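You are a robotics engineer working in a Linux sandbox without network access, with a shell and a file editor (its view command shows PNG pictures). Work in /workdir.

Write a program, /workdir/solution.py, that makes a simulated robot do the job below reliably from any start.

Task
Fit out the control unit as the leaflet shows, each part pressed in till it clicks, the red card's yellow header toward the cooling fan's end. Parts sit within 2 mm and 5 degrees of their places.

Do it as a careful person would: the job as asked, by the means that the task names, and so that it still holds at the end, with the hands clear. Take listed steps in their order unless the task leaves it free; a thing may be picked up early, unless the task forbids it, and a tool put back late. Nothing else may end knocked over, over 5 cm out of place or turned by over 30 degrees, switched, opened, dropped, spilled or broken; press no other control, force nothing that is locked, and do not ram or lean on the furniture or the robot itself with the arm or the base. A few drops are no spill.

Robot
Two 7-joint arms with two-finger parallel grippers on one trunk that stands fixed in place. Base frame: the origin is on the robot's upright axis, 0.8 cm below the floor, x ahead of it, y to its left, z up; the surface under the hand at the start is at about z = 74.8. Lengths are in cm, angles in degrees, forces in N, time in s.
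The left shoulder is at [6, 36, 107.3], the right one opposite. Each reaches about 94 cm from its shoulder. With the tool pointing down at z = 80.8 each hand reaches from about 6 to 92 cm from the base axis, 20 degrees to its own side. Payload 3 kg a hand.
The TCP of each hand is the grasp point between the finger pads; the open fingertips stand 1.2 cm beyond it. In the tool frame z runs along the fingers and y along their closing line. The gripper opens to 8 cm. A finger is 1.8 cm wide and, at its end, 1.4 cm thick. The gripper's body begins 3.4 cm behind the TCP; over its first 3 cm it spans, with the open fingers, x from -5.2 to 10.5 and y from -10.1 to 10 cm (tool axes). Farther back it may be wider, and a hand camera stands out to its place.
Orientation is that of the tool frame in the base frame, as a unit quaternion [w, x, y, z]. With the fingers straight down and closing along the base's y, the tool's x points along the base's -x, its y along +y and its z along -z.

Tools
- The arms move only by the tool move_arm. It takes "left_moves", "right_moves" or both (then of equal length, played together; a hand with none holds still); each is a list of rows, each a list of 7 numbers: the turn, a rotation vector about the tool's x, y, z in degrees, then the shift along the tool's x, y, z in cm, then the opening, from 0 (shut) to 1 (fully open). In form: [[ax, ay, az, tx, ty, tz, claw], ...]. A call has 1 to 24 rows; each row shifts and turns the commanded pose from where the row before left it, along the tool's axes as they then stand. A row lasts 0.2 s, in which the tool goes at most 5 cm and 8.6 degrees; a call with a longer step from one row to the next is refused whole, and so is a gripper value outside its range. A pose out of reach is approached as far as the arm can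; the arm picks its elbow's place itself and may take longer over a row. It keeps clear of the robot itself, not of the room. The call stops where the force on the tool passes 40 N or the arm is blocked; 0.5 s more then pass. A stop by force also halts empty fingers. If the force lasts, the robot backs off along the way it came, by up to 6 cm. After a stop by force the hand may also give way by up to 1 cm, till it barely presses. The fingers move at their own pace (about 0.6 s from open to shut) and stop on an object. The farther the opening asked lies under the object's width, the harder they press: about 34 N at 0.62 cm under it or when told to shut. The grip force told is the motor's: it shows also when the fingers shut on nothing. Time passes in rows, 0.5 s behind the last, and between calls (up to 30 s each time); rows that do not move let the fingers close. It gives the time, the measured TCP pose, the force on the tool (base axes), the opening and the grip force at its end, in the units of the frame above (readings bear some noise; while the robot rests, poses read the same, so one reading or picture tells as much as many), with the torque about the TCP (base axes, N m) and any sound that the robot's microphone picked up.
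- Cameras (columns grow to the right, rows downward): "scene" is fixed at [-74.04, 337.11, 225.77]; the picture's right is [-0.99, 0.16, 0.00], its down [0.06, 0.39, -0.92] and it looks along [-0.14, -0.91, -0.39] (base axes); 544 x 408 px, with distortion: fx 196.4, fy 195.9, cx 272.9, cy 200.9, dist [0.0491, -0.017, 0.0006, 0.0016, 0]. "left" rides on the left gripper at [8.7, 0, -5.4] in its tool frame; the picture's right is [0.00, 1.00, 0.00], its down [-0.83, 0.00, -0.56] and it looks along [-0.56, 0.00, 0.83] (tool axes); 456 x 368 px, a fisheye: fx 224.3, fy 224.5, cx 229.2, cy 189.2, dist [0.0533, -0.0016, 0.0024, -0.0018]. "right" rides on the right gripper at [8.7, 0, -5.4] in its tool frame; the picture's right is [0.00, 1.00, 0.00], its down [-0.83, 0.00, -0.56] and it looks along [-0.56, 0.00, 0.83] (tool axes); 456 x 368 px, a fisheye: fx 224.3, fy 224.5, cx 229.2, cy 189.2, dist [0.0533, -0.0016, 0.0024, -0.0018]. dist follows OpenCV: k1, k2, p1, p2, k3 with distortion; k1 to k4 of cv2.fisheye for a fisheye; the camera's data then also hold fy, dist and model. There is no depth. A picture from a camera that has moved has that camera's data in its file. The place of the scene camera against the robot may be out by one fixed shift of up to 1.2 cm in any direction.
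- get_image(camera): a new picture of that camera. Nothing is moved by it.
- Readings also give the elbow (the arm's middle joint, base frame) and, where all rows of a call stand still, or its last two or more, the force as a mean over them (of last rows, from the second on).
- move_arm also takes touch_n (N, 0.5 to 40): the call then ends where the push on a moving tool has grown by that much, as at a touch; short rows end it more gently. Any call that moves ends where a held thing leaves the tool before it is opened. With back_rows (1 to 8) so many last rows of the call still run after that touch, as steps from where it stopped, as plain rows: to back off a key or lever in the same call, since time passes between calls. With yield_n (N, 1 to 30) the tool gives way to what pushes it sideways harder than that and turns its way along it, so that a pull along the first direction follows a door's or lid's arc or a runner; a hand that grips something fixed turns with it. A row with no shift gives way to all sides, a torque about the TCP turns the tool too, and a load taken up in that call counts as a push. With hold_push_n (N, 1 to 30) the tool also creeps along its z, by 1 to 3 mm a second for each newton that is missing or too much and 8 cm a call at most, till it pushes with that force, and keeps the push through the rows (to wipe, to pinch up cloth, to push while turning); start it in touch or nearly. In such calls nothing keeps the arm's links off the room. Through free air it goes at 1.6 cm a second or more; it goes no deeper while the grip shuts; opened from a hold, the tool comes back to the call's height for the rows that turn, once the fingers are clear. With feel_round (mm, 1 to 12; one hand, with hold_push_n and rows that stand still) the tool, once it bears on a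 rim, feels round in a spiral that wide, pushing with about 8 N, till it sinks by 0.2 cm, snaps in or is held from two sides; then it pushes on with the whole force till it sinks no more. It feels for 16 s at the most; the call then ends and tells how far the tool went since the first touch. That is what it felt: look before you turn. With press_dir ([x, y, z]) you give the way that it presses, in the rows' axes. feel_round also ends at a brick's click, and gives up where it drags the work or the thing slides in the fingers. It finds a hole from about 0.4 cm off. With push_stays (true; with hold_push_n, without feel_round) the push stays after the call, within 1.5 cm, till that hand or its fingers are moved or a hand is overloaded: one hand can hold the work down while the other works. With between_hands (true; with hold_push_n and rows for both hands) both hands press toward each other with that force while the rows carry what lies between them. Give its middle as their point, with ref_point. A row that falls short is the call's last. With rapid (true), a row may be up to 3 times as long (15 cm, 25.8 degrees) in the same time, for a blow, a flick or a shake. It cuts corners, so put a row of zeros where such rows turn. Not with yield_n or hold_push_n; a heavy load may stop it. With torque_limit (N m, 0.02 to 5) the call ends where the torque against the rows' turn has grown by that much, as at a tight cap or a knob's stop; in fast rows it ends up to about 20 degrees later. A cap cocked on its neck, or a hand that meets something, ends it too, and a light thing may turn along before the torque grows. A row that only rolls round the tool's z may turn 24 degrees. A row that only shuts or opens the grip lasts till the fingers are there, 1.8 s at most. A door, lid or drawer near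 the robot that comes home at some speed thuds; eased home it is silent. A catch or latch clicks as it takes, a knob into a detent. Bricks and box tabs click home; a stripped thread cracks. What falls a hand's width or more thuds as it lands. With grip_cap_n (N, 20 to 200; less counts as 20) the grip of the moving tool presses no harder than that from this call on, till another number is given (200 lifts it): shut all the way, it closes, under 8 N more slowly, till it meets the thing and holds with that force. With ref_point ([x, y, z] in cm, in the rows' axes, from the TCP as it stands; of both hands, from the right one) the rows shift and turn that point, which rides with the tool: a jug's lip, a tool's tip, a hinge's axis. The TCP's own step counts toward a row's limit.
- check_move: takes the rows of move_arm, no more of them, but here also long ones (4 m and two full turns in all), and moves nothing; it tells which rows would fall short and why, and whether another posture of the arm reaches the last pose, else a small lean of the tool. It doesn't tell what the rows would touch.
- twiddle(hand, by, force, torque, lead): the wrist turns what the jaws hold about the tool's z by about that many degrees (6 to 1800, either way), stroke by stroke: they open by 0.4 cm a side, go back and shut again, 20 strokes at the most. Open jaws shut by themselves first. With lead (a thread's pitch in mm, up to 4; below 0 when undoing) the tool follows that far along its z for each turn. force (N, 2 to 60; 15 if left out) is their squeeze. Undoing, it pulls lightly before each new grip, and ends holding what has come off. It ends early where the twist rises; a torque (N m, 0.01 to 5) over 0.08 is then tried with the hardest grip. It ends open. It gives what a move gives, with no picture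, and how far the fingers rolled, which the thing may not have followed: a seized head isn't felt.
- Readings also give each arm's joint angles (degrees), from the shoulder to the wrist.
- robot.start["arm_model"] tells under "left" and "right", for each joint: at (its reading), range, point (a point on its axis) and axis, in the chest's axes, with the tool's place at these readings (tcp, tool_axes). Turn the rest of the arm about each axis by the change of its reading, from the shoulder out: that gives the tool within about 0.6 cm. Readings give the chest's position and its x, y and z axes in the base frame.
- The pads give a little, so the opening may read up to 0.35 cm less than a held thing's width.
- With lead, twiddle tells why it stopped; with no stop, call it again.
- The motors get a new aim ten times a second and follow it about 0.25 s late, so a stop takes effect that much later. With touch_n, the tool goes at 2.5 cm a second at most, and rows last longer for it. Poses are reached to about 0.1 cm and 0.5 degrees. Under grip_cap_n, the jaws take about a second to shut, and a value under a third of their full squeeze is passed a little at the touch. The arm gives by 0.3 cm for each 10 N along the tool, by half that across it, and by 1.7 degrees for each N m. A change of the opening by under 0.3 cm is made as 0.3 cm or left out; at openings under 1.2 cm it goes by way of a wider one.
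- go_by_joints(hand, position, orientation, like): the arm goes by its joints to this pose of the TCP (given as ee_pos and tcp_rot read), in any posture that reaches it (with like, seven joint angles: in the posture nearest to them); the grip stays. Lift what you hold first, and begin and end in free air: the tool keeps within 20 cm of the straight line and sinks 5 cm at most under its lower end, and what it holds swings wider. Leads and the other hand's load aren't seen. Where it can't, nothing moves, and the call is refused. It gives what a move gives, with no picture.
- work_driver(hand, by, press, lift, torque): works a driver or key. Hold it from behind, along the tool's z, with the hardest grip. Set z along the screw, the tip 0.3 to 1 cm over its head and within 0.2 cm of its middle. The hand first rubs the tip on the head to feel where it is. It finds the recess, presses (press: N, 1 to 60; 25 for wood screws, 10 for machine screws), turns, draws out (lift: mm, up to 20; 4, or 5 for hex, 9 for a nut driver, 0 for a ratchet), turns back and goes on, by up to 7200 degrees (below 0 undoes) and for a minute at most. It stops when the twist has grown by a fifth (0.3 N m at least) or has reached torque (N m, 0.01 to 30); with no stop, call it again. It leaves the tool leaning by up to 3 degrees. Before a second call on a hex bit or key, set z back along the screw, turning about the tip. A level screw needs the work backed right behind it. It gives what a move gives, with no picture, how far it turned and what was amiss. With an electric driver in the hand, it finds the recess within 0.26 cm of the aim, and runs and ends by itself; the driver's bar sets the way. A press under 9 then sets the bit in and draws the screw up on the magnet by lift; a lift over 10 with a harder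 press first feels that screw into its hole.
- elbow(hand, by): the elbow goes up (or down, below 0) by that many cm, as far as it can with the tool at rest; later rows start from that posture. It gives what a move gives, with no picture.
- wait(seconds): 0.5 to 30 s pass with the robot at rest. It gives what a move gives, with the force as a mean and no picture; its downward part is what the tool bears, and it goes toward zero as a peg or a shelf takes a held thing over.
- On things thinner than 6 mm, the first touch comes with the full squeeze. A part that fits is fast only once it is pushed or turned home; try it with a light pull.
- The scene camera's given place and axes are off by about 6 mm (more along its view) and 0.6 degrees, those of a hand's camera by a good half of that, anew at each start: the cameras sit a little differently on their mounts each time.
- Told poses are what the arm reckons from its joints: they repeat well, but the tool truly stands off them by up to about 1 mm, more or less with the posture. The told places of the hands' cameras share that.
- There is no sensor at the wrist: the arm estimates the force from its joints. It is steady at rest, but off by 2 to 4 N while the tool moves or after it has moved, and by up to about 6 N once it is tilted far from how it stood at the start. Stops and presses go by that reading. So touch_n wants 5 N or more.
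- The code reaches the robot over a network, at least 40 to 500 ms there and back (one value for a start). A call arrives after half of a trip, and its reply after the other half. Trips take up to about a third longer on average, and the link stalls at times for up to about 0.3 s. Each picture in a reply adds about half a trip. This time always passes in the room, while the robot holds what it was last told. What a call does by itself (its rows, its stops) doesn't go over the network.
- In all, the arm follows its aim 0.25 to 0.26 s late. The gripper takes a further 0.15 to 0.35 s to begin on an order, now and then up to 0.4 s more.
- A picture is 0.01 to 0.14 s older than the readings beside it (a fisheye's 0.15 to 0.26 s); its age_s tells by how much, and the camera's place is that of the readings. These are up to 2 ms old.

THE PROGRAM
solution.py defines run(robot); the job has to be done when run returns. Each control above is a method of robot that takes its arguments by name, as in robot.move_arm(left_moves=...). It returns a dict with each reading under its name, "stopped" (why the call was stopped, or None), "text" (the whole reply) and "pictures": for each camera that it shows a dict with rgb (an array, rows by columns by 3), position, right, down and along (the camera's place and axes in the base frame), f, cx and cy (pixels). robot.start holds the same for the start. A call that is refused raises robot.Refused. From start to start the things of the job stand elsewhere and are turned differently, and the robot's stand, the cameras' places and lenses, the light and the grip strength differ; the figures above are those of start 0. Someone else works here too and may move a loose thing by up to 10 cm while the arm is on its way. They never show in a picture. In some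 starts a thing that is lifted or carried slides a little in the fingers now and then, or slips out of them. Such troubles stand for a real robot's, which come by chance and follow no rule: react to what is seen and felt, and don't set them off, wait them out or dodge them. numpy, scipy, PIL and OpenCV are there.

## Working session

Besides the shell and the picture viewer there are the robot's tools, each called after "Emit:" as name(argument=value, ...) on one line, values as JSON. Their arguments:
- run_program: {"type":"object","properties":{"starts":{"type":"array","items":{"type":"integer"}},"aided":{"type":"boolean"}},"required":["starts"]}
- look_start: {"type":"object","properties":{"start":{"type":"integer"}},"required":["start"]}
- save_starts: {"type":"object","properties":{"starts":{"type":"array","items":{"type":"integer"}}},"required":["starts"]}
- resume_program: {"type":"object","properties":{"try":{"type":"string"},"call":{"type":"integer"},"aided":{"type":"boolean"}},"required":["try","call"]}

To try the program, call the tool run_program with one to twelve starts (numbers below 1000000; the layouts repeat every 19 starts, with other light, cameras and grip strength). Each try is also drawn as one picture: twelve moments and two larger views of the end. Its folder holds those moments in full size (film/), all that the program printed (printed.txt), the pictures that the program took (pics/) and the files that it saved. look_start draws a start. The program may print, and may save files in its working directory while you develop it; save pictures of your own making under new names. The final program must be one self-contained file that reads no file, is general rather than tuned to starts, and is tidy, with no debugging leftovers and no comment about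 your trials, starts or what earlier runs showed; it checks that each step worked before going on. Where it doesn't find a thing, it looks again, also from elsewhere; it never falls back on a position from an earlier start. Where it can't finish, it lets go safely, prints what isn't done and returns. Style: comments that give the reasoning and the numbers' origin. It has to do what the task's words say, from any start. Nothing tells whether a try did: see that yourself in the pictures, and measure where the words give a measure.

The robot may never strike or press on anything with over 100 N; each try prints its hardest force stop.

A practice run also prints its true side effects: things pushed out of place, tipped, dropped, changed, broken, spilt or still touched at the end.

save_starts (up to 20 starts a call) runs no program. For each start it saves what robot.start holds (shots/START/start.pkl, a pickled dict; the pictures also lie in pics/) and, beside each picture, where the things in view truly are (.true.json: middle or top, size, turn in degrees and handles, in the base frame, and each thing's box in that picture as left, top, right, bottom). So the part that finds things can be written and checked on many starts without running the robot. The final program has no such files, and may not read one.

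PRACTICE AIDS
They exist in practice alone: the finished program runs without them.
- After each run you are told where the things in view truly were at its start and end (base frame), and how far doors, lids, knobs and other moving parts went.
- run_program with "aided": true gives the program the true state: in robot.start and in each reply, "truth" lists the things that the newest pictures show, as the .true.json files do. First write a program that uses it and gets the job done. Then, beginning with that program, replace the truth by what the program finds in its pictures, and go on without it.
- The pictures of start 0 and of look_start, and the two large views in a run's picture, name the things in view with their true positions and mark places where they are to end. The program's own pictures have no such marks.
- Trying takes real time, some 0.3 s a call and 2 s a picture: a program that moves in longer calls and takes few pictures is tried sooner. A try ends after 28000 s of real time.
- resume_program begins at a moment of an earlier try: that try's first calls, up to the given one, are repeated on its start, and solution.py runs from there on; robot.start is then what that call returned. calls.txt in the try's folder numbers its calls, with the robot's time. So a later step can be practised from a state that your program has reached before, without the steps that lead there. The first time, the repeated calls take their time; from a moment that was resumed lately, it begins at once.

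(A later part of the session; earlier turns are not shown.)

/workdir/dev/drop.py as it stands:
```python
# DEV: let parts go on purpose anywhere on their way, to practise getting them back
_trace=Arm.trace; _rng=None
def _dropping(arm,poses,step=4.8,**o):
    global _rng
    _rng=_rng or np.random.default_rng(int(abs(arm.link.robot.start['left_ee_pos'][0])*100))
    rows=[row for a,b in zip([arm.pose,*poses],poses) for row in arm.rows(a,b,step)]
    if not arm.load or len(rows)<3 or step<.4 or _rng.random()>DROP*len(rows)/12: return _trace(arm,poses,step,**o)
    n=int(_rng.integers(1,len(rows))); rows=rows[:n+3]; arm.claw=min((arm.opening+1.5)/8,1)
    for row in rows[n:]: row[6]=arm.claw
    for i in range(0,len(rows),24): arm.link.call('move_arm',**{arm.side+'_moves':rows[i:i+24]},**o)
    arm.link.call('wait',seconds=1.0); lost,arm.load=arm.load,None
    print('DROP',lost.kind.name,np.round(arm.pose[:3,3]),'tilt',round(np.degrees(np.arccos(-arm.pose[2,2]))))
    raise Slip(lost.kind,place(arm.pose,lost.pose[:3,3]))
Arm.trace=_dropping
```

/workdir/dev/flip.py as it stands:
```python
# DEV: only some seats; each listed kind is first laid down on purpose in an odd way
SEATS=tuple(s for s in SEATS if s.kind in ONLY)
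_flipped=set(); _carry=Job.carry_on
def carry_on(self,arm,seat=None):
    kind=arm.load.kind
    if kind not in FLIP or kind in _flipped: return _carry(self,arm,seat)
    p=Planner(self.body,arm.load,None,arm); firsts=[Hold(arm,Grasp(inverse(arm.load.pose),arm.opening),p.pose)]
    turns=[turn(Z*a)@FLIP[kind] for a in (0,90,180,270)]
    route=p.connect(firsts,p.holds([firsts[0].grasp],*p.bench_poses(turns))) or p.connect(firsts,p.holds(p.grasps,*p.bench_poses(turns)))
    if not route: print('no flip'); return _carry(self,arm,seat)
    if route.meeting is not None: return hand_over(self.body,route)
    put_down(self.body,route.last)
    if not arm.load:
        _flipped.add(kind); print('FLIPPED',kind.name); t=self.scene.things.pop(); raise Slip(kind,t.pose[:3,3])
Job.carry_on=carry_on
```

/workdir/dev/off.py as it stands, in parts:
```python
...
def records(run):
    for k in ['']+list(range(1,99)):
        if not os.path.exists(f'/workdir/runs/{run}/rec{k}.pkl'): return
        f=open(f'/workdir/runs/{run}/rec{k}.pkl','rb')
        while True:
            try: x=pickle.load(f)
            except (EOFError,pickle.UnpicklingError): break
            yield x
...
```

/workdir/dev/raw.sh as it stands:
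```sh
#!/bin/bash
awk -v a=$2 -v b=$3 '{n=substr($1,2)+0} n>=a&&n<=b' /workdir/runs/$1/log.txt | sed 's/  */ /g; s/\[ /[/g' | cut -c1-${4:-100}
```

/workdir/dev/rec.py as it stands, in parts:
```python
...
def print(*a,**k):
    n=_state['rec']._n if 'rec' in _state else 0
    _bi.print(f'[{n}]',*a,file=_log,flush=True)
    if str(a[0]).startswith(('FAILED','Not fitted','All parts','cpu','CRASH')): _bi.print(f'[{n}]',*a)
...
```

Emit:
run_program(starts=[205,206,207,208,209], aided=true)

```text
start 205: the program ran to its end; ended at 4966 s after 2422 calls; force stops 0; side effects: cu pillar1 on the floor; picture: runs/033_start205/film.png
truly, at the start (base frame, cm): control chassis middle [49.3, 16.7, 77.1], turned 103.0 degrees; plug-in relay middle [66.3, 30.0, 76.1], turned 9.0 degrees; plug-in relay middle [62.0, 37.2, 76.1], turned 140.0 degrees; plug-in relay middle [31.5, 34.1, 76.1], turned 62.0 degrees; cartridge fuse middle [54.8, 38.1, 75.6], turned 141.0 degrees; cartridge fuse middle [33.5, 48.8, 75.6], turned 163.0 degrees; cartridge fuse middle [65.0, 13.9, 75.6], turned -172.0 degrees; three-way terminal block middle [58.2, 48.5, 75.7], turned -100.0 degrees; five-way terminal block middle [38.8, 41.3, 75.7], turned 141.0 degrees; two-way terminal block middle [34.2, -1.7, 75.7], turned -104.0 degrees; four-way terminal block middle [48.6, 39.0, 75.7], turned -163.0 degrees; encoder module middle [62.9, -23.2, 75.7], turned 126.0 degrees; cooling fan middle [59.2, -7.2, 75.8], turned 64.0 degrees; board pillar middle [32.4, 22.0, 75.6], turned 30.0 degrees; board pillar middle [50.0, -3.8, 75.6], turned -38.0 degrees; board pillar middle [67.7, 1.6, 75.6], turned -110.0 degrees
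truly, at the end (base frame, cm): control chassis middle [49.3, 16.7, 77.1], turned 103.0 degrees; plug-in relay middle [43.4, 12.0, 78.9], turned 102.0 degrees; plug-in relay middle [44.5, 7.3, 78.8], turned 103.0 degrees; plug-in relay middle [45.5, 2.6, 78.9], turned -78.0 degrees; cartridge fuse middle [52.2, 3.5, 78.3], turned 103.0 degrees; cartridge fuse middle [51.4, 7.2, 78.3], turned 103.0 degrees; cartridge fuse middle [50.6, 10.8, 78.3], turned 103.0 degrees; three-way terminal block middle [59.1, 6.7, 78.2], turned -77.0 degrees; two-way terminal block middle [33.2, -4.7, 75.7], turned -36.0 degrees; four-way terminal block middle [48.6, 39.0, 75.7], turned -163.0 degrees; encoder module middle [42.3, 17.3, 79.0], turned 103.0 degrees; cooling fan middle [40.6, 25.8, 79.7], turned -77.0 degrees; board pillar middle [-15.1, 40.9, 1.6], turned -104.0 degrees; board pillar middle [51.0, 18.2, 78.3], turned -159.0 degrees; board pillar middle [45.3, 26.9, 78.3], turned 14.0 degrees; board pillar middle [47.5, 17.4, 78.3], turned 163.0 degrees
[2422] Not fitted: board pillar, logic card, 5-way terminal block, 2-way terminal block, 4-way terminal block
[2422] cpu 456 time 4966.2

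start 206: the program ran to its end; ended at 3466 s after 1612 calls; force stops 0; side effects: none; picture: runs/033_start206/film.png
truly, at the start (base frame, cm): control chassis middle [52.4, -9.9, 75.4], turned -94.0 degrees; plug-in relay middle [39.3, -17.0, 74.4], turned 11.0 degrees; plug-in relay middle [46.2, 24.5, 74.4], turned 142.0 degrees; plug-in relay middle [60.7, 13.2, 74.4], turned -135.0 degrees; cartridge fuse middle [64.6, 7.8, 74.0], turned 38.0 degrees; cartridge fuse middle [62.4, 27.2, 74.0], turned 126.0 degrees; cartridge fuse middle [47.5, 19.1, 74.0], turned 17.0 degrees; three-way terminal block middle [31.2, 8.2, 74.1], turned -126.0 degrees; five-way terminal block middle [50.0, 31.8, 74.1], turned -124.0 degrees; two-way terminal block middle [68.9, 1.4, 74.1], turned 96.0 degrees; four-way terminal block middle [53.3, 15.7, 74.1], turned -64.0 degrees; encoder module middle [54.1, -42.5, 74.1], turned 161.0 degrees; cooling fan middle [34.2, -24.3, 74.2], turned 71.0 degrees; board pillar middle [60.1, -31.8, 74.0], turned -113.0 degrees; board pillar middle [68.2, -6.9, 74.0], turned -143.0 degrees; board pillar middle [37.5, -5.6, 74.0], turned -81.0 degrees
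truly, at the end (base frame, cm): control chassis middle [52.3, -9.9, 75.4], turned -94.0 degrees; plug-in relay middle [58.5, -7.5, 76.9], turned 86.0 degrees; plug-in relay middle [58.8, -3.1, 76.9], turned 86.0 degrees; plug-in relay middle [59.1, 1.2, 76.9], turned -94.0 degrees; cartridge fuse middle [53.2, 2.2, 76.4], turned -94.0 degrees; cartridge fuse middle [52.9, -1.2, 76.4], turned 86.0 degrees; cartridge fuse middle [52.7, -4.6, 76.4], turned 86.0 degrees; three-way terminal block middle [46.5, 1.2, 76.3], turned 86.0 degrees; five-way terminal block middle [46.0, -5.6, 76.3], turned 86.0 degrees; two-way terminal block middle [45.6, -12.4, 76.3], turned -94.0 degrees; four-way terminal block middle [45.1, -19.1, 76.3], turned 85.0 degrees; encoder module middle [58.1, -12.3, 77.1], turned -94.0 degrees; cooling fan middle [57.4, -20.0, 77.7], turned 85.0 degrees; board pillar middle [53.1, -19.7, 76.5], turned 176.0 degrees; board pillar middle [53.7, -11.0, 76.5], turned -154.0 degrees; board pillar middle [50.4, -10.8, 76.5], turned 133.0 degrees
[1612] All parts are fitted.
[1612] cpu 305 time 3466.0

start 207: the program ran to its end; ended at 2124 s after 970 calls; force stops 0; side effects: none; picture: runs/033_start207/film.png
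truly, at the start (base frame, cm): control chassis middle [68.2, 7.1, 77.0], turned -86.0 degrees; plug-in relay middle [70.3, 43.2, 76.0], turned 20.0 degrees; plug-in relay middle [43.6, 17.6, 76.0], turned 7.0 degrees; plug-in relay middle [61.3, 32.3, 76.0], turned 123.0 degrees; cartridge fuse middle [78.0, 26.5, 75.5], turned 160.0 degrees; cartridge fuse middle [72.0, 31.8, 75.5], turned -135.0 degrees; cartridge fuse middle [69.3, 37.5, 75.5], turned -88.0 degrees; three-way terminal block middle [77.4, 34.2, 75.7], turned -166.0 degrees; five-way terminal block middle [50.0, -10.5, 75.7], turned 47.0 degrees; two-way terminal block middle [50.2, 11.7, 75.7], turned -88.0 degrees; four-way terminal block middle [59.6, 50.0, 75.7], turned 178.0 degrees; encoder module middle [58.7, -26.3, 75.7], turned 75.0 degrees; cooling fan middle [79.8, -18.2, 75.7], turned -64.0 degrees; board pillar middle [84.2, -1.2, 75.5], turned -28.0 degrees; board pillar middle [50.1, 2.8, 75.5], turned 122.0 degrees; board pillar middle [55.6, 3.1, 75.5], turned 106.0 degrees
truly, at the end (base frame, cm): control chassis middle [68.2, 7.1, 77.0], turned -86.0 degrees; plug-in relay middle [73.8, 20.1, 78.7], turned 95.0 degrees; plug-in relay middle [74.1, 15.4, 78.7], turned -86.0 degrees; plug-in relay middle [74.4, 10.7, 78.7], turned 95.0 degrees; cartridge fuse middle [67.3, 20.2, 78.1], turned 95.0 degrees; cartridge fuse middle [67.5, 16.6, 78.1], turned 94.0 degrees; cartridge fuse middle [67.8, 12.9, 78.1], turned 94.0 degrees; five-way terminal block middle [60.8, 10.8, 78.0], turned -86.0 degrees; two-way terminal block middle [61.3, 3.5, 78.0], turned -86.0 degrees; four-way terminal block middle [61.8, -3.8, 78.0], turned -86.0 degrees; encoder module middle [74.7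, 5.5, 79.0], turned -86.0 degrees; cooling fan middle [75.2, -2.9, 79.5], turned -86.0 degrees; board pillar middle [66.9, -3.4, 78.2], turned -55.0 degrees; board pillar middle [66.3, 6.0, 78.2], turned 154.0 degrees; board pillar middle [70.5, -3.2, 78.2], turned 4.0 degrees; logic card middle [68.4, 1.4, 79.9], turned -86.0 degrees
[970] All parts are fitted.
[970] cpu 189 time 2123.9

start 208: the program ran to its end; ended at 2738 s after 1199 calls; force stops 0; side effects: none; picture: runs/033_start208/film.png
truly, at the start (base frame, cm): control chassis middle [68.6, -11.7, 76.7], turned -96.0 degrees; plug-in relay middle [84.0, -10.8, 75.6], turned -142.0 degrees; plug-in relay middle [73.1, 16.0, 75.6], turned -141.0 degrees; plug-in relay middle [56.6, 17.3, 75.6], turned -33.0 degrees; cartridge fuse middle [80.3, 7.5, 75.1], turned -126.0 degrees; cartridge fuse middle [62.4, 20.6, 75.1], turned -2.0 degrees; cartridge fuse middle [65.9, 31.3, 75.1], turned -38.0 degrees; three-way terminal block middle [54.4, -11.5, 75.3], turned -25.0 degrees; five-way terminal block middle [52.6, -4.9, 75.3], turned -38.0 degrees; two-way terminal block middle [87.8, 16.0, 75.3], turned 131.0 degrees; four-way terminal block middle [53.8, 3.4, 75.3], turned 118.0 degrees; encoder module middle [77.5, -52.9, 75.3], turned -105.0 degrees; cooling fan middle [49.5, -22.2, 75.3], turned -70.0 degrees; board pillar middle [59.5, 10.7, 75.1], turned -166.0 degrees; board pillar middle [72.0, 8.2, 75.1], turned 129.0 degrees; board pillar middle [69.6, -35.2, 75.1], turned 129.0 degrees
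truly, at the end (base frame, cm): control chassis middle [68.5, -11.7, 76.7], turned -97.0 degrees; plug-in relay middle [75.5, -9.3, 78.3], turned -96.0 degrees; plug-in relay middle [76.0, -4.6, 78.3], turned 84.0 degrees; plug-in relay middle [76.6, 0.1, 78.4], turned 84.0 degrees; cartridge fuse middle [70.1, 1.5, 77.8], turned 84.0 degrees; cartridge fuse middle [69.6, -2.2, 77.8], turned -96.0 degrees; cartridge fuse middle [69.2, -5.9, 77.8], turned 83.0 degrees; three-way terminal block middle [62.7, 0.8, 77.7], turned -97.0 degrees; five-way terminal block middle [61.8, -6.6, 77.7], turned -97.0 degrees; two-way terminal block middle [61.0, -14.0, 77.7], turned -97.0 degrees; four-way terminal block middle [60.1, -21.4, 77.7], turned -97.0 degrees; encoder module middle [74.8, -14.6, 78.5], turned -96.0 degrees; cooling fan middle [73.6, -23.0, 79.2], turned -97.0 degrees; board pillar middle [68.9, -22.5, 77.8], turned 177.0 degrees; board pillar middle [66.4, -12.5, 77.8], turned 68.0 degrees; board pillar middle [65.3, -22.0, 77.8], turned -36.0 degrees
[1199] All parts are fitted.
[1199] cpu 263 time 2737.7

start 209: the program ran to its end; ended at 2171 s after 1097 calls; force stops 0; side effects: none; picture: runs/033_start209/film.png
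truly, at the start (base frame, cm): control chassis middle [64.1, 9.9, 77.0], turned 80.0 degrees; plug-in relay middle [62.1, 43.4, 75.9], turned 145.0 degrees; plug-in relay middle [43.1, 30.1, 75.9], turned -9.0 degrees; plug-in relay middle [78.7, 33.2, 75.9], turned 25.0 degrees; cartridge fuse middle [58.2, 33.8, 75.4], turned -115.0 degrees; cartridge fuse middle [62.2, 56.1, 75.4], turned 70.0 degrees; cartridge fuse middle [45.7, 19.9, 75.4], turned 153.0 degrees; three-way terminal block middle [67.8, 33.1, 75.6], turned 45.0 degrees; five-way terminal block middle [46.3, 42.1, 75.6], turned -135.0 degrees; two-way terminal block middle [69.1, 39.6, 75.6], turned -149.0 degrees; four-way terminal block middle [73.9, 46.5, 75.6], turned -107.0 degrees; encoder module middle [69.0, -32.9, 75.6], turned 10.0 degrees; cooling fan middle [46.2, -20.8, 75.6], turned 120.0 degrees; board pillar middle [48.2, 48.2, 75.4], turned 45.0 degrees; board pillar middle [65.2, -16.9, 75.4], turned -136.0 degrees; board pillar middle [73.8, -12.8, 75.4], turned -83.0 degrees
truly, at the end (base frame, cm): control chassis middle [64.1, 9.9, 77.0], turned 80.0 degrees; plug-in relay middle [55.4, -1.7, 78.6], turned 80.0 degrees; plug-in relay middle [56.2, 3.0, 78.7], turned 80.0 degrees; plug-in relay middle [57.0, 7.8, 78.7], turned 80.0 degrees; cartridge fuse middle [61.9, -3.4, 78.1], turned 80.0 degrees; cartridge fuse middle [62.5, 0.4, 78.1], turned 80.0 degrees; cartridge fuse middle [63.1, 4.1, 78.1], turned 81.0 degrees; three-way terminal block middle [69.3, -3.0, 78.0], turned 81.0 degrees; five-way terminal block middle [70.6, 4.4, 78.0], turned -100.0 degrees; two-way terminal block middle [71.8, 11.8, 78.0], turned -100.0 degrees; four-way terminal block middle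 [73.1, 19.2, 78.0], turned -100.0 degrees; encoder module middle [57.9, 13.1, 78.9], turned -100.0 degrees; cooling fan middle [59.6, 21.5, 79.5], turned 170.0 degrees; board pillar middle [64.3, 20.7, 78.2], turned -154.0 degrees; board pillar middle [67.9, 20.1, 78.2], turned -40.0 degrees; board pillar middle [66.3, 10.6, 78.2], turned 83.0 degrees
[1097] All parts are fitted.
[1097] cpu 165 time 2171.4
```

```bash
cd /workdir && ls && ls runs 2>/dev/null | tail -12; cat dev/lg.sh; wc -l src/*
```

```text
dev
pics
runs
shots
sim
solution.py
src
src_ctx4
src_ctx5
src_ctx6
src_ctx7
src_ctx8
src_ctx9
start0
view
030_start201
030_start203
030_start204
031_start200
031_start203
032_start200
032_start201
033_start205
033_start206
033_start207
033_start208
033_start209
#!/bin/bash
# lg.sh run [from to] : condensed log
grep -vE "\]    (spot|rest|calibrated 0.[789]|examine|route|board|touch|press|swing|pick [a-z]+ (0\.[6-9]|1)|load [a-z]+ (0\.[5-9]|1))|HEARD|Looking for it|REFUSED go_by" /workdir/runs/$1/log.txt | awk -v a=${2:-0} -v b=${3:-99999} '{n=substr($1,2)+0} n>=a&&n<=b' | uniq | sed -e 's/STOP stopped.*held thing left.*/SLIP/; s/Looking again: //; s/terminal block/blk/; s/board pillar/pillar/; s/  */ /g; s/\[[0-9]*\] The .* is in\./ok/; s/\[ /[/g' | cut -c1-110 | tr '\n' '|'; echo
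   168 src/10_geometry.py
   130 src/20_kit.py
   227 src/30_arm.py
   119 src/40_view.py
   149 src/45_edges.py
   135 src/50_bench.py
   147 src/55_things.py
    61 src/57_marks.py
   114 src/60_scene.py
   137 src/70_travel.py
   147 src/75_look.py
   118 src/77_fallen.py
   306 src/80_plan.py
   179 src/85_handle.py
   188 src/90_job.py
  2325 total
```

```bash
cd /workdir && dev/lg.sh 033_start205 | cut -c1-14000
```

```text
ok|ok|[169] DROP orange relay [65. 7. 84.] tilt 30|[205] DROP orange relay [39. -9. 78.] tilt 1|[246] DROP orange relay [57. -17. 90.] tilt 36|[261] locate orange relay [75.5 -28.7 75.1] 0.53|[278] located [75.68 -28.36 76.05] [-1. -0. -0.] 1.0|[316] DROP orange relay [48. -14. 84.] tilt 1|[350] close_on 0.0 2.27|[352] the fingers missed the orange relay.|ok|ok|[470] DROP cooling fan [42. 1. 87.] tilt 0|[503] DROP cooling fan [41. 26. 87.] tilt 0|ok|ok|[605] DROP red fuse [47. -11. 84.] tilt 13|[651] load left 0.43 0.43 [-0.02 0.02 -0.03] [-0.1 -0.6 0.1]|[654] load left 0.48 0.48 [-0. 0.01 -0.03] [-0.1 -0.7 0.1]|ok|ok|ok|ok|[867] DROP pillar [51. 18. 81.] tilt 30|[886] locate pillar [50.9 17.9 77.9] 0.96|[911] located [50.99 18.12 78.05] [0.02 -0.01 1. ] 0.77|[920] load left 0.21 0.21 [0.03 -0. 0.01] [0. 0.4 -0. ]|ok|[971] the right hand fell short.|[1026] locate pillar [41.4 18.9 77.1] 0.16|[1041] locate pillar [53.8 7.3 76.7] 0.13|[1058] no pillar is in sight.|[1090] the right hand fell short.|[1150] locate pillar [48.6 9.2 77.9] 0.15|[1169] locate pillar [55.8 6.4 78.7] 0.11|[1189] no pillar is in sight.|[1247] locate pillar [47.4 7.3 76.7] 0.18|[1264] locate pillar [45. 15.7 79.5] 0.15|[1282] no pillar is in sight.|[1332] the right hand fell short.|[1392] locate pillar [49. 26.9 79.1] 0.24|[1407] locate pillar [52.6 25.3 77.1] 0.22|[1422]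 no pillar is in sight.|[1479] locate pillar [51.4 6.4 79.9] 0.13|[1496] locate pillar [57.4 24. 79.5] 0.1|[1511] no pillar is in sight.|[1565] the right hand fell short.|[1625] locate pillar [57.4 21.2 76.7] 0.11|[1645] locate pillar [61. 7.6 77.1] 0.1|[1662] no pillar is in sight.|[1679] DROP 3-way blk [64. 9. 84.] tilt 10|[1710] DROP 3-way blk [57. -17. 84.] tilt 15|ok|[1784] DROP 5-way blk [41. -1. 87.] tilt 7|[1798] locate 5-way blk [57. 13.7 78.3] -0.0|[1855] locate 5-way blk [56.6 18.1 76.7] 0.05|[1855] no 5-way blk is in sight.|[1913] locate 5-way blk [53.8 26.9 78.3] -0.02|[1913] no 5-way blk is in sight.|[1968] locate 5-way blk [59.4 18.4 82.7] 0.04|[1968] no 5-way blk is in sight.|[2026] locate 5-way blk [57. 3.7 77.1] 0.16|[2043] locate 5-way blk [56.6 18.1 77.1] 0.07|[2065] no 5-way blk is in sight.|[2123] locate 5-way blk [56.6 18.1 76.7] -0.03|[2123] no 5-way blk is in sight.|[2178] locate 5-way blk [59. 18.4 82.3] 0.06|[2193] locate 5-way blk [59. 18.4 82.3] 0.02|[2193] no 5-way blk is in sight.|[2250] locate 5-way blk [56.2 18.1 77.1] 0.05|[2272] locate 5-way blk [56.2 18.1 77.1] 0.0|[2272] no 5-way blk is in sight.|[2330] locate 5-way blk [55.8 22.5 78.7] 0.09|[2350] locate 5-way blk [56.2 25.3 77.1] 0.05|[2365] no 5-way blk is in sight.|[2420] locate 5-way blk [59.4 18.4 82.7] 0.02|[2420] no 5-way blk is in sight.|[2422] Not fitted: pillar, logic card, 5-way blk, 2-way terminal block, 4-way terminal block|[2422] cpu 456 time 4966.2|
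```

```bash
cd /workdir && cat src/85_handle.py src/90_job.py
```

```text
# ------------------------------------------------------------- handling parts

TOUCH = 8    # N; the force reading is off by up to 4 N in motion
PRESS = 30   # N; push fits take up to 25 N


def close_on(arm, kind, scale, grasp):
    """Shut the fingers; tells whether they hold something as wide as the part. The pads give by up to 0.35 cm."""
    opening = arm.opening
    arm.grip(0)
    if span_of(kind, scale, squared(kind, grasp.pose[:3, 1]))[1] - 0.38 < arm.opening < grasp.width + 0.22:
        return True
    print("   close_on", round(arm.opening, 2), round(grasp.width, 2))  # DEV
    arm.grip(opening)
    return False


def release(arm, play=PLAY):
    arm.grip(arm.opening + 2 * play)
    thing, arm.load = arm.load, None
    return thing


def take_load(scene, arm, thing, pose):
    """Note that the arm now holds the thing that was in this pose; the pads have centred it and turned it square."""
    pose = turned_square(thing.kind, inverse(arm.pose) @ pose, Y)
    pose[1, 3] = -span_of(thing.kind, scene.scale, pose[1, :3])[0]
    arm.load = replace(thing, pose=pose)


def fit_load(scene, view):
    """See how the held part sits in the fingers; tells whether it has slid. It can only move in the pads' plane."""
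    load, bare = view.arm.load, copy(view)
    bare.held = Boxes()

    def fit(start, doubt, reaches):
        leeway = leeway_along(start[:3, :3], (doubt, 0.03, doubt), (0.3, 2, 0.3))
        pose, agreed = fit_pose([bare], load.kind.outlined, scene.scale, view.tool @ start, leeway, reaches)
        return inverse(view.tool) @ pose, agreed

    expected = load.pose
    pose, agreed = fit(expected, 0.1, (4, 3, 2))
    first = agreed  # DEV
    if agreed < 0.75:  # start anew from up to 1.2 cm away, across the camera's line of sight and along it
        sight = unit(expected[:3, 3] - CAMERA[:3, 3])
        fits = [fit(shift(across * np.cross(sight, Y) + along * sight) @ expected, 0.4, (4, 2))
                for across in np.arange(-1.2, 1.3, 0.3) for along in (-0.5, 0, 0.7)]
        # Shifted right along that line it looks much the same, so such a fit proves nothing.
        fits = [(other, share) for other, share in fits if abs(unit((other - expected)[:3, 3]) @ sight) < 0.93]
        other, better = max(fits, key=lambda result: result[1], default=(pose, 0))
        if better > max(agreed + 0.2, 0.55):
            pose, agreed = other, better
    if agreed > 0.4:
        load.pose = pose
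    print("   load", view.arm.side, round(first, 2), round(agreed, 2), np.round(pose[:3, 3] - expected[:3, 3], 2), np.round(difference(np.eye(4), pose @ inverse(expected))[3:], 1))  # DEV
    return distance(expected, load.pose)[0] > 0.25


def pick(body, hold, thing):
    """Take a part up, after a last look at it from right above."""
    scene, arm, grasp, name = body.scene, hold.arm, hold.grasp, thing.kind.name
    body.travel(arm, body.stand_off(grasp.hand(), hold.tool), opening=grasp.width + 2 * hold.play)
    view = arm.look()
    thing.pose, agreed = refit(scene, thing, [view] + thing.views * (thing.kind is CARD), (5, 3, 2))
    print("   pick", arm.side, round(agreed, 2), np.round(difference(hold.part, thing.pose), 2), round(hold.cost, 1))  # DEV
    if agreed < 0.35 or (distance(hold.part, thing.pose) > (0.7, 10)).any():
        raise Trouble(f"the {name} is no longer where it was")
    goal = thing.pose @ grasp.pose
    above = body.stand_off(grasp.hand(), goal)
    arm.move(above)
    way = [shift(short * unit((above - goal)[:3, 3])) @ goal for short in (0.45, 0.3, 0.15, 0)]  # slowly, so near the bench
    touched = not arm.trace(way, step=0.5, touch_n=TOUCH) and distance(arm.pose, goal)[0] > 0.5
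    if touched:
        arm.kinematics.missed.append(goal)
    if touched or not close_on(arm, thing.kind, scene.scale, grasp):
        arm.move(above, step=2.5)
        raise Trouble(f"the hand touched something on its way down to the {name}" if touched else f"the fingers missed the {name}")
    scene.things.remove(thing)
    take_load(scene, arm, thing, thing.pose)
    body.rise(arm)
    fit_load(scene, arm.look())


def hand_over(body, route):
    """Pass the part to the other hand."""
    giver, taker, grasp = route.first.arm, route.last.arm, route.last.grasp
    kind = giver.load.kind
    offer = route.meeting @ route.first.grasp.pose
    body.carry_flat(giver, offer, route.first.tool)
    body.travel(giver, offer)
    goal = giver.pose @ giver.load.pose @ grasp.pose
    body.travel(taker, goal @ shift(0, 0, -RUN_UP), meeting=True, opening=grasp.width + 2 * PLAY)
    taken = (taker.move(goal @ shift(0, 0, -3), step=3) and taker.move(goal, step=0.5, touch_n=TOUCH)
             and close_on(taker, kind, body.scene.scale, grasp))
    if taken:
        part = giver.pose @ giver.load.pose
        take_load(body.scene, taker, release(giver), part)
    leaver = giver if taken else taker
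    leaver.move(leaver.pose @ shift(0, 0, -RUN_UP), step=3)
    body.park(leaver)
    if not taken:
        raise Trouble(f"the {taker.side} hand could not take the {kind.name} over")
    body.carry_flat(taker, taker.pose, route.last.tool)


def put_down(body, hold):
    """Set the part down on a free spot, after a look that it is still free."""
    scene, arm = body.scene, hold.arm
    body.travel(arm, body.hover(arm.boxes(), hold.tool))
    view = arm.look()
    if fit_load(scene, view):
        return
    reach = max(arm.load.kind.outlined[0].size) / 2 + 1.5
    spot = shift(*hold.part[:2, 3], scene.height)
    points = place(spot, [(*(r * bearing), 0) for bearing in BEARINGS for r in (reach / 3, 2 * reach / 3, reach)])
    if (view.sample(view.likeness("bench"), view.pixels(points))[view.sees(points, view.held.grown(1.0))] < 0.2).sum() > 6:
        scene.things.append(Thing(None, spot, Boxes([np.eye(4)], [(reach, reach, 6)]), {}))
        return
    if arm.move(raised(hold.tool, 1.0), step=0.5, touch_n=TOUCH):
        arm.move(raised(arm.pose, scene.height - arm.boxes().at(arm.pose).lowest() - 0.6), step=0.12, touch_n=5)
    pose = arm.pose @ arm.load.pose
    scene.things.append(replace(release(arm, hold.play), pose=pose))
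    body.rise(arm)


def sight_board(scene, view):
    """The board's pose as this picture shows it. What is off in this arm's posture is off alike for its tool."""
    board, agreed = fit_pose([view], LANDMARKS, scene.scale, scene.board, leeway_along(np.eye(3), (0.5, 0.5, 0.1), (0, 0, 1)),
                             (5, 3, 2), scene.fitted_boxes().at(scene.board))
    print("   board", round(agreed, 2), np.round(difference(scene.board, board), 2))  # DEV
    if agreed < 0.5:
        raise Trouble("the board is no longer where it was")
    scene.board = raised(board, scene.board[2, 3] - board[2, 3])
    return board


def press_in(arm, home, entry):
    """Lower the part to its seat, feel for the way in if it bears on the rim, and press; tells whether it clicked."""
    def height():
        return arm.pose[2, 3] - home[2, 3]

    def push(force, rows, **options):
        arm.stay(rows, hold_push_n=force, press_dir=(-arm.pose[2, :3]).tolist(), **options)
        print("   press", options, round(height(), 2), arm.link.clicks - clicks, np.round(difference(home, arm.pose)[:2], 2), arm.reading("ft_force"))  # DEV

    clicks = arm.link.clicks
    if not arm.move(raised(home, entry + 0.7), step=0.5, touch_n=TOUCH):
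        return False
    arm.move(raised(home, -0.5), step=0.15, touch_n=6)
    print("   touch", round(height(), 2), arm.link.clicks - clicks, np.round(difference(home, arm.pose), 2))  # DEV
    if arm.link.clicks == clicks and height() < 0.55 * entry:  # it has gone in and rests on the catch
        push(PRESS, 5)
    if arm.link.clicks == clicks and height() < entry + 0.4:
        push(PRESS / 2, 4, feel_round=4)  # the whole force is kept for a straight push, where nothing can wedge
        if arm.link.clicks == clicks and (height() < 0.55 * entry or "sank" in (arm.link.reply["stopped"] or "")):
            push(PRESS, 7)
    return arm.link.clicks > clicks


def insert(body, hold, seat):
    """Line the part up with its seat by sight and press it in, unless it has slid so that the plan is void."""
    scene, arm = body.scene, hold.arm
    on_board = inverse(scene.board) @ hold.part
    body.travel(arm, body.hover(arm.boxes(), hold.tool))
    for _ in range(2):
        view = arm.look()
        if fit_load(scene, view):
            return
        home = sight_board(scene, view) @ on_board @ inverse(arm.load.pose)
        arm.move(body.hover(arm.boxes(), home))
        if press_in(arm, home, scene.scale * seat.entry):
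            release(arm, hold.play)
            scene.fitted.append(seat)
            body.rise(arm)
            return
        body.rise(arm)
    raise Trouble(f"the {seat.kind.name} did not click in")


# -------------------------------------------------------------------- the job

class Job:
    """Takes each part to its seat, one step at a time, and starts afresh from any step that goes wrong."""

    def __init__(self, robot):
        self.scene = Scene()
        self.body = Body(robot, self.scene)
        self.surveys = self.searches = 0
        self.tried = []      # where the present part was looked at
        self.ruled_out = []  # where it seemed to be, but was not
        self.fell = None     # where it last slipped

    def holder(self):
        """The arm that has a part in its fingers, if any."""
        for arm in self.body.arms:
            arm.check_load()
        return next((arm for arm in self.body.arms if arm.load), None)

    def tries(self, thing):
        return sum(np.linalg.norm(thing.pose[:2, 3] - spot) < 2 for spot in self.tried)

    def find(self, kind):
        """A part of this kind, examined, or None. Of several, those not tried yet come first, then the likeliest."""
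        def doubt(thing):
            at_edge = self.scene.inset([thing.pose[:3, 3]])[0] < 1.5  # it may be a bit of the floor
            return thing.misfits[kind] + at_edge + self.tries(thing)

        for _ in range(4):
            candidates = [thing for thing in self.scene.things if thing.kind is kind and self.tries(thing) < 3]
            if not candidates:
                break
            likeliest = min(candidates, key=doubt)
            self.tried.append(likeliest.pose[:2, 3])
            thing = examine(self.body, likeliest)
            if thing:
                return thing
        return None

    def carry_on(self, arm, seat=None):
        """Bring the part in this hand a step nearer to its seat or, without one, to a free spot on the bench."""
        route = Planner(self.body, arm.load, seat, arm).route()
        if not route:
            raise Trouble(f"there is nowhere to put the {arm.load.kind.name}")
        print("   route", route.first.arm.side, route.last.arm.side, route.to_seat, round(route.cost, 1), self.body.link.reply["time"])  # DEV
        if route.meeting is not None:
            hand_over(self.body, route)
        elif route.to_seat:
            insert(self.body, route.last, seat)
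        else:
            put_down(self.body, route.last)
            self.tried = []

    def empty_hands(self):
        for _ in range(6):
            if not self.holder():
                return
            self.carry_on(self.holder())
        raise Trouble("no spot on the bench is free")

    def take_up(self, thing, seat=None):
        """Pick a part up for its seat or else move it to a free spot; tells whether a hand could get at it."""
        route = thing and Planner(self.body, thing, seat).route()
        if route:
            pick(self.body, route.first, thing)
            if not route.to_seat and route.meeting is None:
                self.empty_hands()
        return bool(route)

    def fetch(self, thing, seat=None):
        """Take a part up or, if it is hemmed in, move a neighbour of it away."""
        if not self.take_up(thing, seat):
            near = {t: distance(t.pose, thing.pose)[0] for t in self.scene.things if t.kind and t is not thing}
            if not any(self.take_up(examine(self.body, t)) for t in sorted(near, key=near.get) if near[t] < 8):
                raise Trouble(f"no hand can get at the {thing.kind.name}")

    def clear_round(self, seat):
        """Move the parts away that lie so near the board that no hand could take them properly once this seat is filled."""
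        scene = self.scene
        # The margin covers the error of a place that was only seen from afar.
        added = boxes_of(seat.kind.solids, scene.scale).at(scene.board @ seated_pose(seat, scene.scale)).grown(0.4)
        wanted = [s.kind for s in SEATS if s not in scene.fitted and s != seat]

        def hemmed_in(thing):
            planner = Planner(self.body, thing)
            planner.obstacles += added
            poses = [thing.pose] if thing.views else lookalike_poses(thing.kind, thing.pose)
            return not all(planner.holds(planner.grasps, [pose]) for pose in poses)

        for thing in [t for t in scene.things if t.kind in wanted and t.boxes.at(t.pose).gap(added, 12) < 12 and hemmed_in(t)]:
            thing = examine(self.body, thing)
            if thing and hemmed_in(thing):
                self.take_up(thing)

    def retrieve(self, kind):
        """Look for a part that has just fallen. Unless it lies in the open, bring it there."""
        centre = np.r_[self.fell[:2], self.scene.height + 2]
        known = [thing.pose for thing in self.scene.things if thing.kind is kind]
        views = look_round(self.body, kind, centre, 4, far=True)
        self.scene.note(views)
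        seen = any(t.kind is kind and all(distance(t.pose, pose)[0] > 1.5 for pose in known) for t in self.scene.things)
        # Much is white here, so what newly passes for a pillar need not be the one that fell.
        if thing := (kind is PILLAR or not seen) and locate(self.body, kind, centre, views, self.ruled_out):
            self.fetch(thing)
        elif not seen:
            self.take_stock()

    def search(self, kind):
        """Look for a part that cannot be had in the usual way, each time round another likely place."""
        scene = self.scene
        places = [self.fell] if self.fell is not None else []
        places += [t.pose[:3, 3] for t in scene.things if t.kind in (kind, None) and kind in t.misfits]
        places += list(place(scene.board, [(-10, 0, 0), (10, 0, 0)]))
        centre = np.r_[places[self.searches % len(places)][:2], scene.height + 2]
        self.searches += 1
        views = look_round(self.body, kind, centre, 4, far=True)
        scene.things = [thing for thing in scene.things if thing.kind is not kind]
        thing = locate(self.body, kind, centre, views, self.ruled_out)
        if not thing:
            raise Trouble(f"no {kind.name} is in sight")
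        self.fetch(thing)

    def take_stock(self):
        """Put down what is held and look the whole bench over, each time from other places."""
        self.empty_hands()
        self.surveys += 1
        survey(self.body, (-4, 0, 4)[self.surveys % 3])

    def advance(self, seat):
        """Take steps toward filling this seat till it is filled or something goes wrong."""
        surveys = self.surveys
        for _ in range(12):
            if seat in self.scene.fitted:
                return
            if self.holder():
                self.carry_on(self.holder(), seat)
            elif thing := self.find(seat.kind):
                self.fetch(thing, seat)
            elif surveys == self.surveys:
                self.take_stock()
            else:
                self.search(seat.kind)

    def fill(self, seat):
        """Get a part into this seat; tells whether that was done."""
        self.tried, self.ruled_out, self.fell, self.searches = [], [], None, 0
        for arm in self.body.arms:
            arm.kinematics.missed.clear()
        recover = None if self.scene.calibrated else self.take_stock
        for attempt in range(10):
            try:
                if recover:
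                    recover()
                if attempt < 4:  # after that, the part that is due matters more
                    self.clear_round(seat)
                self.advance(seat)
            except Slip as slip:
                print(f"Looking for it: {slip}.")
                self.fell, recover = slip.point, partial(self.retrieve, slip.kind)
            except Trouble as trouble:
                print(f"Looking again: {trouble}.")
                recover = self.take_stock
            if seat in self.scene.fitted:
                return True
        return False

    def finish(self):
        """Let go safely and take the hands away."""
        for step in (self.empty_hands, *(partial(self.body.park, arm) for arm in self.body.arms)):
            try:
                step()
            except Trouble as trouble:
                print(f"At the end: {trouble}.")


def run(robot):
    job, missing = Job(robot), []
    for seat in SEATS:
        # One lost part need not hold up the rest, but the card needs all its pillars.
        hopeless = sum(kind is not CARD for kind in missing) > 1 or (seat.kind is CARD and PILLAR in missing)
        if not hopeless and job.fill(seat):
            print(f"The {seat.kind.name} is in.")
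        else:
            missing.append(seat.kind)
    job.finish()
    print("Not fitted: " + ", ".join(kind.name for kind in missing) if missing else "All parts are fitted.")
```

```bash
cd /workdir && ls runs/033_start205 && dev/raw.sh 033_start205 850 975 | cut -c1-200; grep -iE "pillar|5-way|five|block" runs/033_start205/*.txt | grep -v "^runs/033_start205/log\|printed\|calls" | cut -c1-300 | head -30
```

```text
calls.txt
film
film.png
log.txt
pics
printed.txt
rec.pkl
rec1.pkl
rec2.pkl
rec3.pkl
rec4.pkl
solution.py
[857] swing left False True [-114. 23. 94. 124. -26. 61. -6.] [-12. -1. -12. 125. -0. 56. -24.] [0.2
[861] route right right True 0.0 1986.8
[864] load right 0.6 0.6 [0.04 -0. 0. ] [0. 0.3 -0. ]
[864] board 0.94 [-0.01 0.02 0.04 0. 0. 0.05]
[867] DROP board pillar [51. 18. 81.] tilt 30
[867] Looking for it: the board pillar slipped out of the fingers.
[869] swing right False True [-14. -1. -10. 124. -0. 57. -24.] [-12. -1. -12. 125. -0. 56. -24.] [0.
[886] locate board pillar [50.9 17.9 77.9] 0.96
[887] swing right False True [-17. -1. -7. 124. 0. 56. -25.] [-12. -1. -12. 125. -0. 56. -24.] [0.4 
[902] swing right False True [30. 42. 25. 92. -14. 61. 29.] [37. 41. 17. 91. -8. 61. 25.] [0.4 0.2]
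[911] located [50.99 18.12 78.05] [0.02 -0.01 1. ] 0.77
[914] pick left 0.79 [0.02 0.01 -0. 0. -0. 0.1 ] 0.0
[920] load left 0.21 0.21 [0.03 -0. 0.01] [0. 0.4 -0. ]
[920] route left left False 1.6 2116.3
[923] load left 0.96 0.96 [-0.01 0.02 0.03] [0.1 -1.3 0. ]
[931] examine board pillar [nan nan] 0.84 0.52
[934] examine board pillar [nan] 1.47 0.9
[938] pick left 0.96 [0.02 -0. 0. 0. 0. -0.21] 0.0
[944] load left 0.81 0.81 [-0. 0.01 -0.01] [0. -0.5 0. ]
[944] route left left True 0.0 2170.7
[947] load left 0.97 0.97 [0.02 0.01 -0.01] [0. -0.2 0. ]
[947] board 0.88 [0. -0.01 0.05 0. 0. -0.02]
[950] touch 0.1 0 [-0.01 0.02 -0.1 -0.04 0.03 -0.12]
[951] press {} -0.14 1 [-0.03 -0. ] [-11.4, 3.2, 30.0]
[954] The board pillar is in.
[961] examine board pillar [0.08 -0.1 ] 0.77 0.33
[967] examine board pillar [0.01 -0.07] 0.77 0.15
[968] swing right False True [38. 49. 44. 97. -38. 34. -11.] [60. 35. 23. 108. -26. 21. 10.] [7.4 18
[970] REFUSED go_by_joints it found no way there; nothing moved
[971] Looking again: the right hand fell short.
```

```bash
cd /workdir && cat dev/state.py | head -50; cat dev/build.sh
```

```text
exec(open('/workdir/dev/pics.py').read().split("if __name__")[0])
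def state_at(run,idx):
    """Body+scene at the last get_image <= idx"""
    rs=records(run); start=next(rs)[2]; last=None; reply=start
    for i,(n,k,r) in enumerate(rs,1):
        if i>idx: break
        if isinstance(r,str): continue
        if n=='get_image': last=i
        else: reply=r
    v=list(dev_views(run,[last]))[0]
    body=Body(FakeRobot(start),v.scene); body.link.reply=reply
    for a in body.arms:
        a.claw=a.opening/8
        if a.side==v.arm.side: a.load=v.arm.load; a.mount=v.arm.mount; a.palette=v.arm.palette; arm=a
    return body,arm,v
#!/bin/bash
cd /workdir
if [ "$1" = final ]; then cat src/*.py | grep -v '# DEV' | sed -e :a -e '/^\n*$/{$d;N;ba' -e '}' > solution.py
elif [ "$1" = drop ]; then (cat src/*.py; echo "DROP=$2"; cat dev/drop.py dev/rec.py) > solution.py
elif [ "$1" = seat ]; then (cat src/*.py; echo "TIMES=$2"; cat dev/drop2.py dev/rec.py) > solution.py
elif [ "$1" = flip ]; then (cat src/*.py; echo "$2"; cat dev/flip.py dev/rec.py) > solution.py
else cat src/*.py dev/rec.py > solution.py; fi
python3 -m pyflakes solution.py 2>/dev/null; python3 -c "import ast;ast.parse(open('/workdir/solution.py').read())"; wc -l solution.py
```

```bash
cd /workdir && cat dev/pics.py | head -60; cat dev/rec.py; cat dev/drop.py
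```

```text
exec(open('/workdir/dev/off.py').read())
# pics.py run ncols scale idx... : pictures with the board and load models drawn on
def dev_views(run,want=None):
    rs=records(run); start=next(rs)[2]; link=Link(FakeRobot(start))
    for i,(n,k,r) in enumerate(rs,1):
        if isinstance(r,str): continue
        if n!='get_image': link.reply=r; continue
        if want is not None and i>max(want): return
        if want is not None and i not in want: continue
        cur=link.reply; link.reply=start; a=Arm(link,k['camera']); link.reply=cur
        d=r.get('dev'); sc=Scene()
        if d:
            a.mount,a.palette=d['mount'],d['palette']; a.offsets=d.get('offsets',a.offsets); sc.board,sc.scale=d['board'],d['scale']; sc.fitted=[SEATS[j] for j in d['fitted']]
            if d.get('outline') is not None:
                sc.outline=d['outline']; sc.clutter=Boxes(*d['clutter']); sc.rest=Boxes(*d['rest']) if 'rest' in d else Boxes(); sc.loss=np.ones(GRID.shape[:2])
                sc.top=cv2.fillConvexPoly(np.zeros(GRID.shape[:2],np.uint8),np.int32((sc.outline-GRID[0,0])/CELL)[...,::-1].copy(),1)
            if d['load']: kd=KINDS[d['load'][0]]; a.load=Thing(kd,d['load'][1],boxes_of(kd.solids,sc.scale),{})
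            sc.things=[Thing(None if t[0] is None else KINDS[t[0]],t[1],Boxes([np.eye(4)],t[2]) if t[0] is None else boxes_of(KINDS[t[0]].solids,sc.scale),{}) for t in d['things']]
        v=View(r['pictures'][k['camera']],a); v.index=i; v.truth=r.get('truth',[]); v.scene=sc
        yield v
def overlay(v,sc=1,dots=True):
    im=cv2.resize(np.clip(v.rgb,0,255).astype(np.uint8),None,fx=sc,fy=sc,interpolation=cv2.INTER_CUBIC); s=v.scene; b=copy(v); b.held=Boxes()
    def draw(view,solids,pose,col):
        for _,_,px,_ in visible_outlines(view,solids,pose,s.scale,Boxes()):
            for p in px: cv2.circle(im,tuple(np.round((p+.5)*sc-.5).astype(int).tolist()),0 if sc<2 else 1,col,-1)
    if dots and v.arm.palette is not None:
        draw(v,LANDMARKS,s.board,(255,255,0))
        if v.arm.load: draw(b,v.arm.load.kind.outlined,v.tool@v.arm.load.pose,(255,0,255))
        for t in s.things:
            if t.kind: draw(v,t.kind.outlined,t.pose,(0,255,255))
    im=np.ascontiguousarray(im[::-1,::-1]); cv2.putText(im,str(v.index),(4,18),0,.6,(255,255,255),2)
    return im
if __name__=='__main__' and len(sys.argv)>4:
    sheet([overlay(v,float(sys.argv[3])) for v in dev_views(sys.argv[1],[int(x) for x in sys.argv[4:]])],int(sys.argv[2]),flip=False)
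# DEV: record all calls
import pickle as _pk, time as _tm, builtins as _bi, traceback as _tb
_log=open('log.txt','w'); _state={'shown':0}
def print(*a,**k):
    n=_state['rec']._n if 'rec' in _state else 0
    _bi.print(f'[{n}]',*a,file=_log,flush=True)
    if str(a[0]).startswith(('FAILED','Not fitted','All parts','cpu','CRASH')): _bi.print(f'[{n}]',*a)
class _Rec:
    def __init__(s,r):
        s._r=r; s.start=r.start; s.Refused=r.Refused; s._k=0; s._f=open('rec.pkl','wb'); s._n=0; _state['rec']=s; s._put(('start',{},r.start))
    def _put(s,x):
        if s._f.tell()>35e6: s._f.close(); s._k+=1; s._f=open(f'rec{s._k}.pkl','wb')
        _pk.dump(x,s._f); s._f.flush()
    def __getattr__(s,n):
        def f(**k):
            s._n+=1
            try: out=getattr(s._r,n)(**k)
            except s._r.Refused as e:
                s._put((n,k,str(e))); print('REFUSED',n,str(e)[:200]); raise
            keep=out
            if n=='get_image' and 'job' in _state:
                j=_state['job']; sc=j.scene; a=[a for a in j.body.arms if a.side==k['camera']][0]
                pics={c:dict(p,rgb=cv2.imencode('.png',np.asarray(p['rgb'],np.uint8))[1].tobytes()) for c,p in out['pictures'].items()}
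                keep=dict(out,pictures=pics,dev=dict(mount=np.array(a.mount),offsets=np.array(a.offsets),palette=a.palette,board=sc.board,scale=sc.scale,fitted=[SEATS.index(x) for x in sc.fitted],
                    load=a.load and (KINDS.index(a.load.kind),a.load.pose),things=[(t.kind and KINDS.index(t.kind),t.pose,t.boxes.halves) for t in sc.things],
                    outline=sc.outline,clutter=(sc.clutter.poses,sc.clutter.halves),rest=(sc.rest.poses,sc.rest.halves)))
            s._put((n,k,keep))
            if out.get('heard') and out['heard']!='snap': print('HEARD',out['heard'])
            if out.get('stopped') and not k.get('touch_n') and not k.get('hold_push_n'): print('STOP',out['stopped'][:90])
            return out
        return f
_init=Job.__init__
def _hook(self,robot):
    _init(self,robot); _state['job']=self
Job.__init__=_hook
_run=run
def run(robot):
    t=_tm.process_time()
    try: _run(_Rec(robot))
    except Exception: print('CRASH',_tb.format_exc()[-900:])
    print('cpu',round(_tm.process_time()-t),'time',_state['job'].body.link.reply['time'])
# DEV: let parts go on purpose anywhere on their way, to practise getting them back
_trace=Arm.trace; _rng=None
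def _dropping(arm,poses,step=4.8,**o):
    global _rng
    _rng=_rng or np.random.default_rng(int(abs(arm.link.robot.start['left_ee_pos'][0])*100))
    rows=[row for a,b in zip([arm.pose,*poses],poses) for row in arm.rows(a,b,step)]
    if not arm.load or len(rows)<3 or step<.4 or _rng.random()>DROP*len(rows)/12: return _trace(arm,poses,step,**o)
    n=int(_rng.integers(1,len(rows))); rows=rows[:n+3]; arm.claw=min((arm.opening+1.5)/8,1)
    for row in rows[n:]: row[6]=arm.claw
    for i in range(0,len(rows),24): arm.link.call('move_arm',**{arm.side+'_moves':rows[i:i+24]},**o)
    arm.link.call('wait',seconds=1.0); lost,arm.load=arm.load,None
    print('DROP',lost.kind.name,np.round(arm.pose[:3,3]),'tilt',round(np.degrees(np.arccos(-arm.pose[2,2]))))
    raise Slip(lost.kind,place(arm.pose,lost.pose[:3,3]))
Arm.trace=_dropping
```

```bash
cd /workdir && cat > dev/t110.py <<'E'
exec(open('/workdir/dev/off.py').read())
run=sys.argv[1]; pat=sys.argv[2]
rs=records(run); last={}
for i,(n,k,r) in enumerate(rs):
    if isinstance(r,str): continue
    for t in r.get('truth',[]) or []:
        nm=t['name']
        if pat not in nm: continue
        p=np.array(t.get('middle',t.get('top')))
        if nm not in last or np.linalg.norm(last[nm]-p)>0.7:
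            print(i,nm,np.round(p,1),end=' | '); last[nm]=p
E
python3 - <<'E'
import sys
exec(open('/workdir/dev/off.py').read())
rs=records('033_start205'); s=next(rs)[2]
print(s['truth'][:2] if isinstance(s['truth'],list) else {k:v[:1] for k,v in s['truth'].items()})
E
```

```text
[{'name': 'control chassis', 'centre': [49.3, 16.7, 77.1], 'size': [32.4, 20.5, 4.4], 'yaw': 103.0, 'tilt': 0, 'foot_top_z': [74.9, 79.4]}, {'name': 'plug-in relay', 'centre': [66.3, 30.0, 76.1], 'size': [2.3, 3.0, 3.9], 'yaw': 9.0, 'tilt': 90, 'foot_top_z': [74.9, 77.2]}]
```

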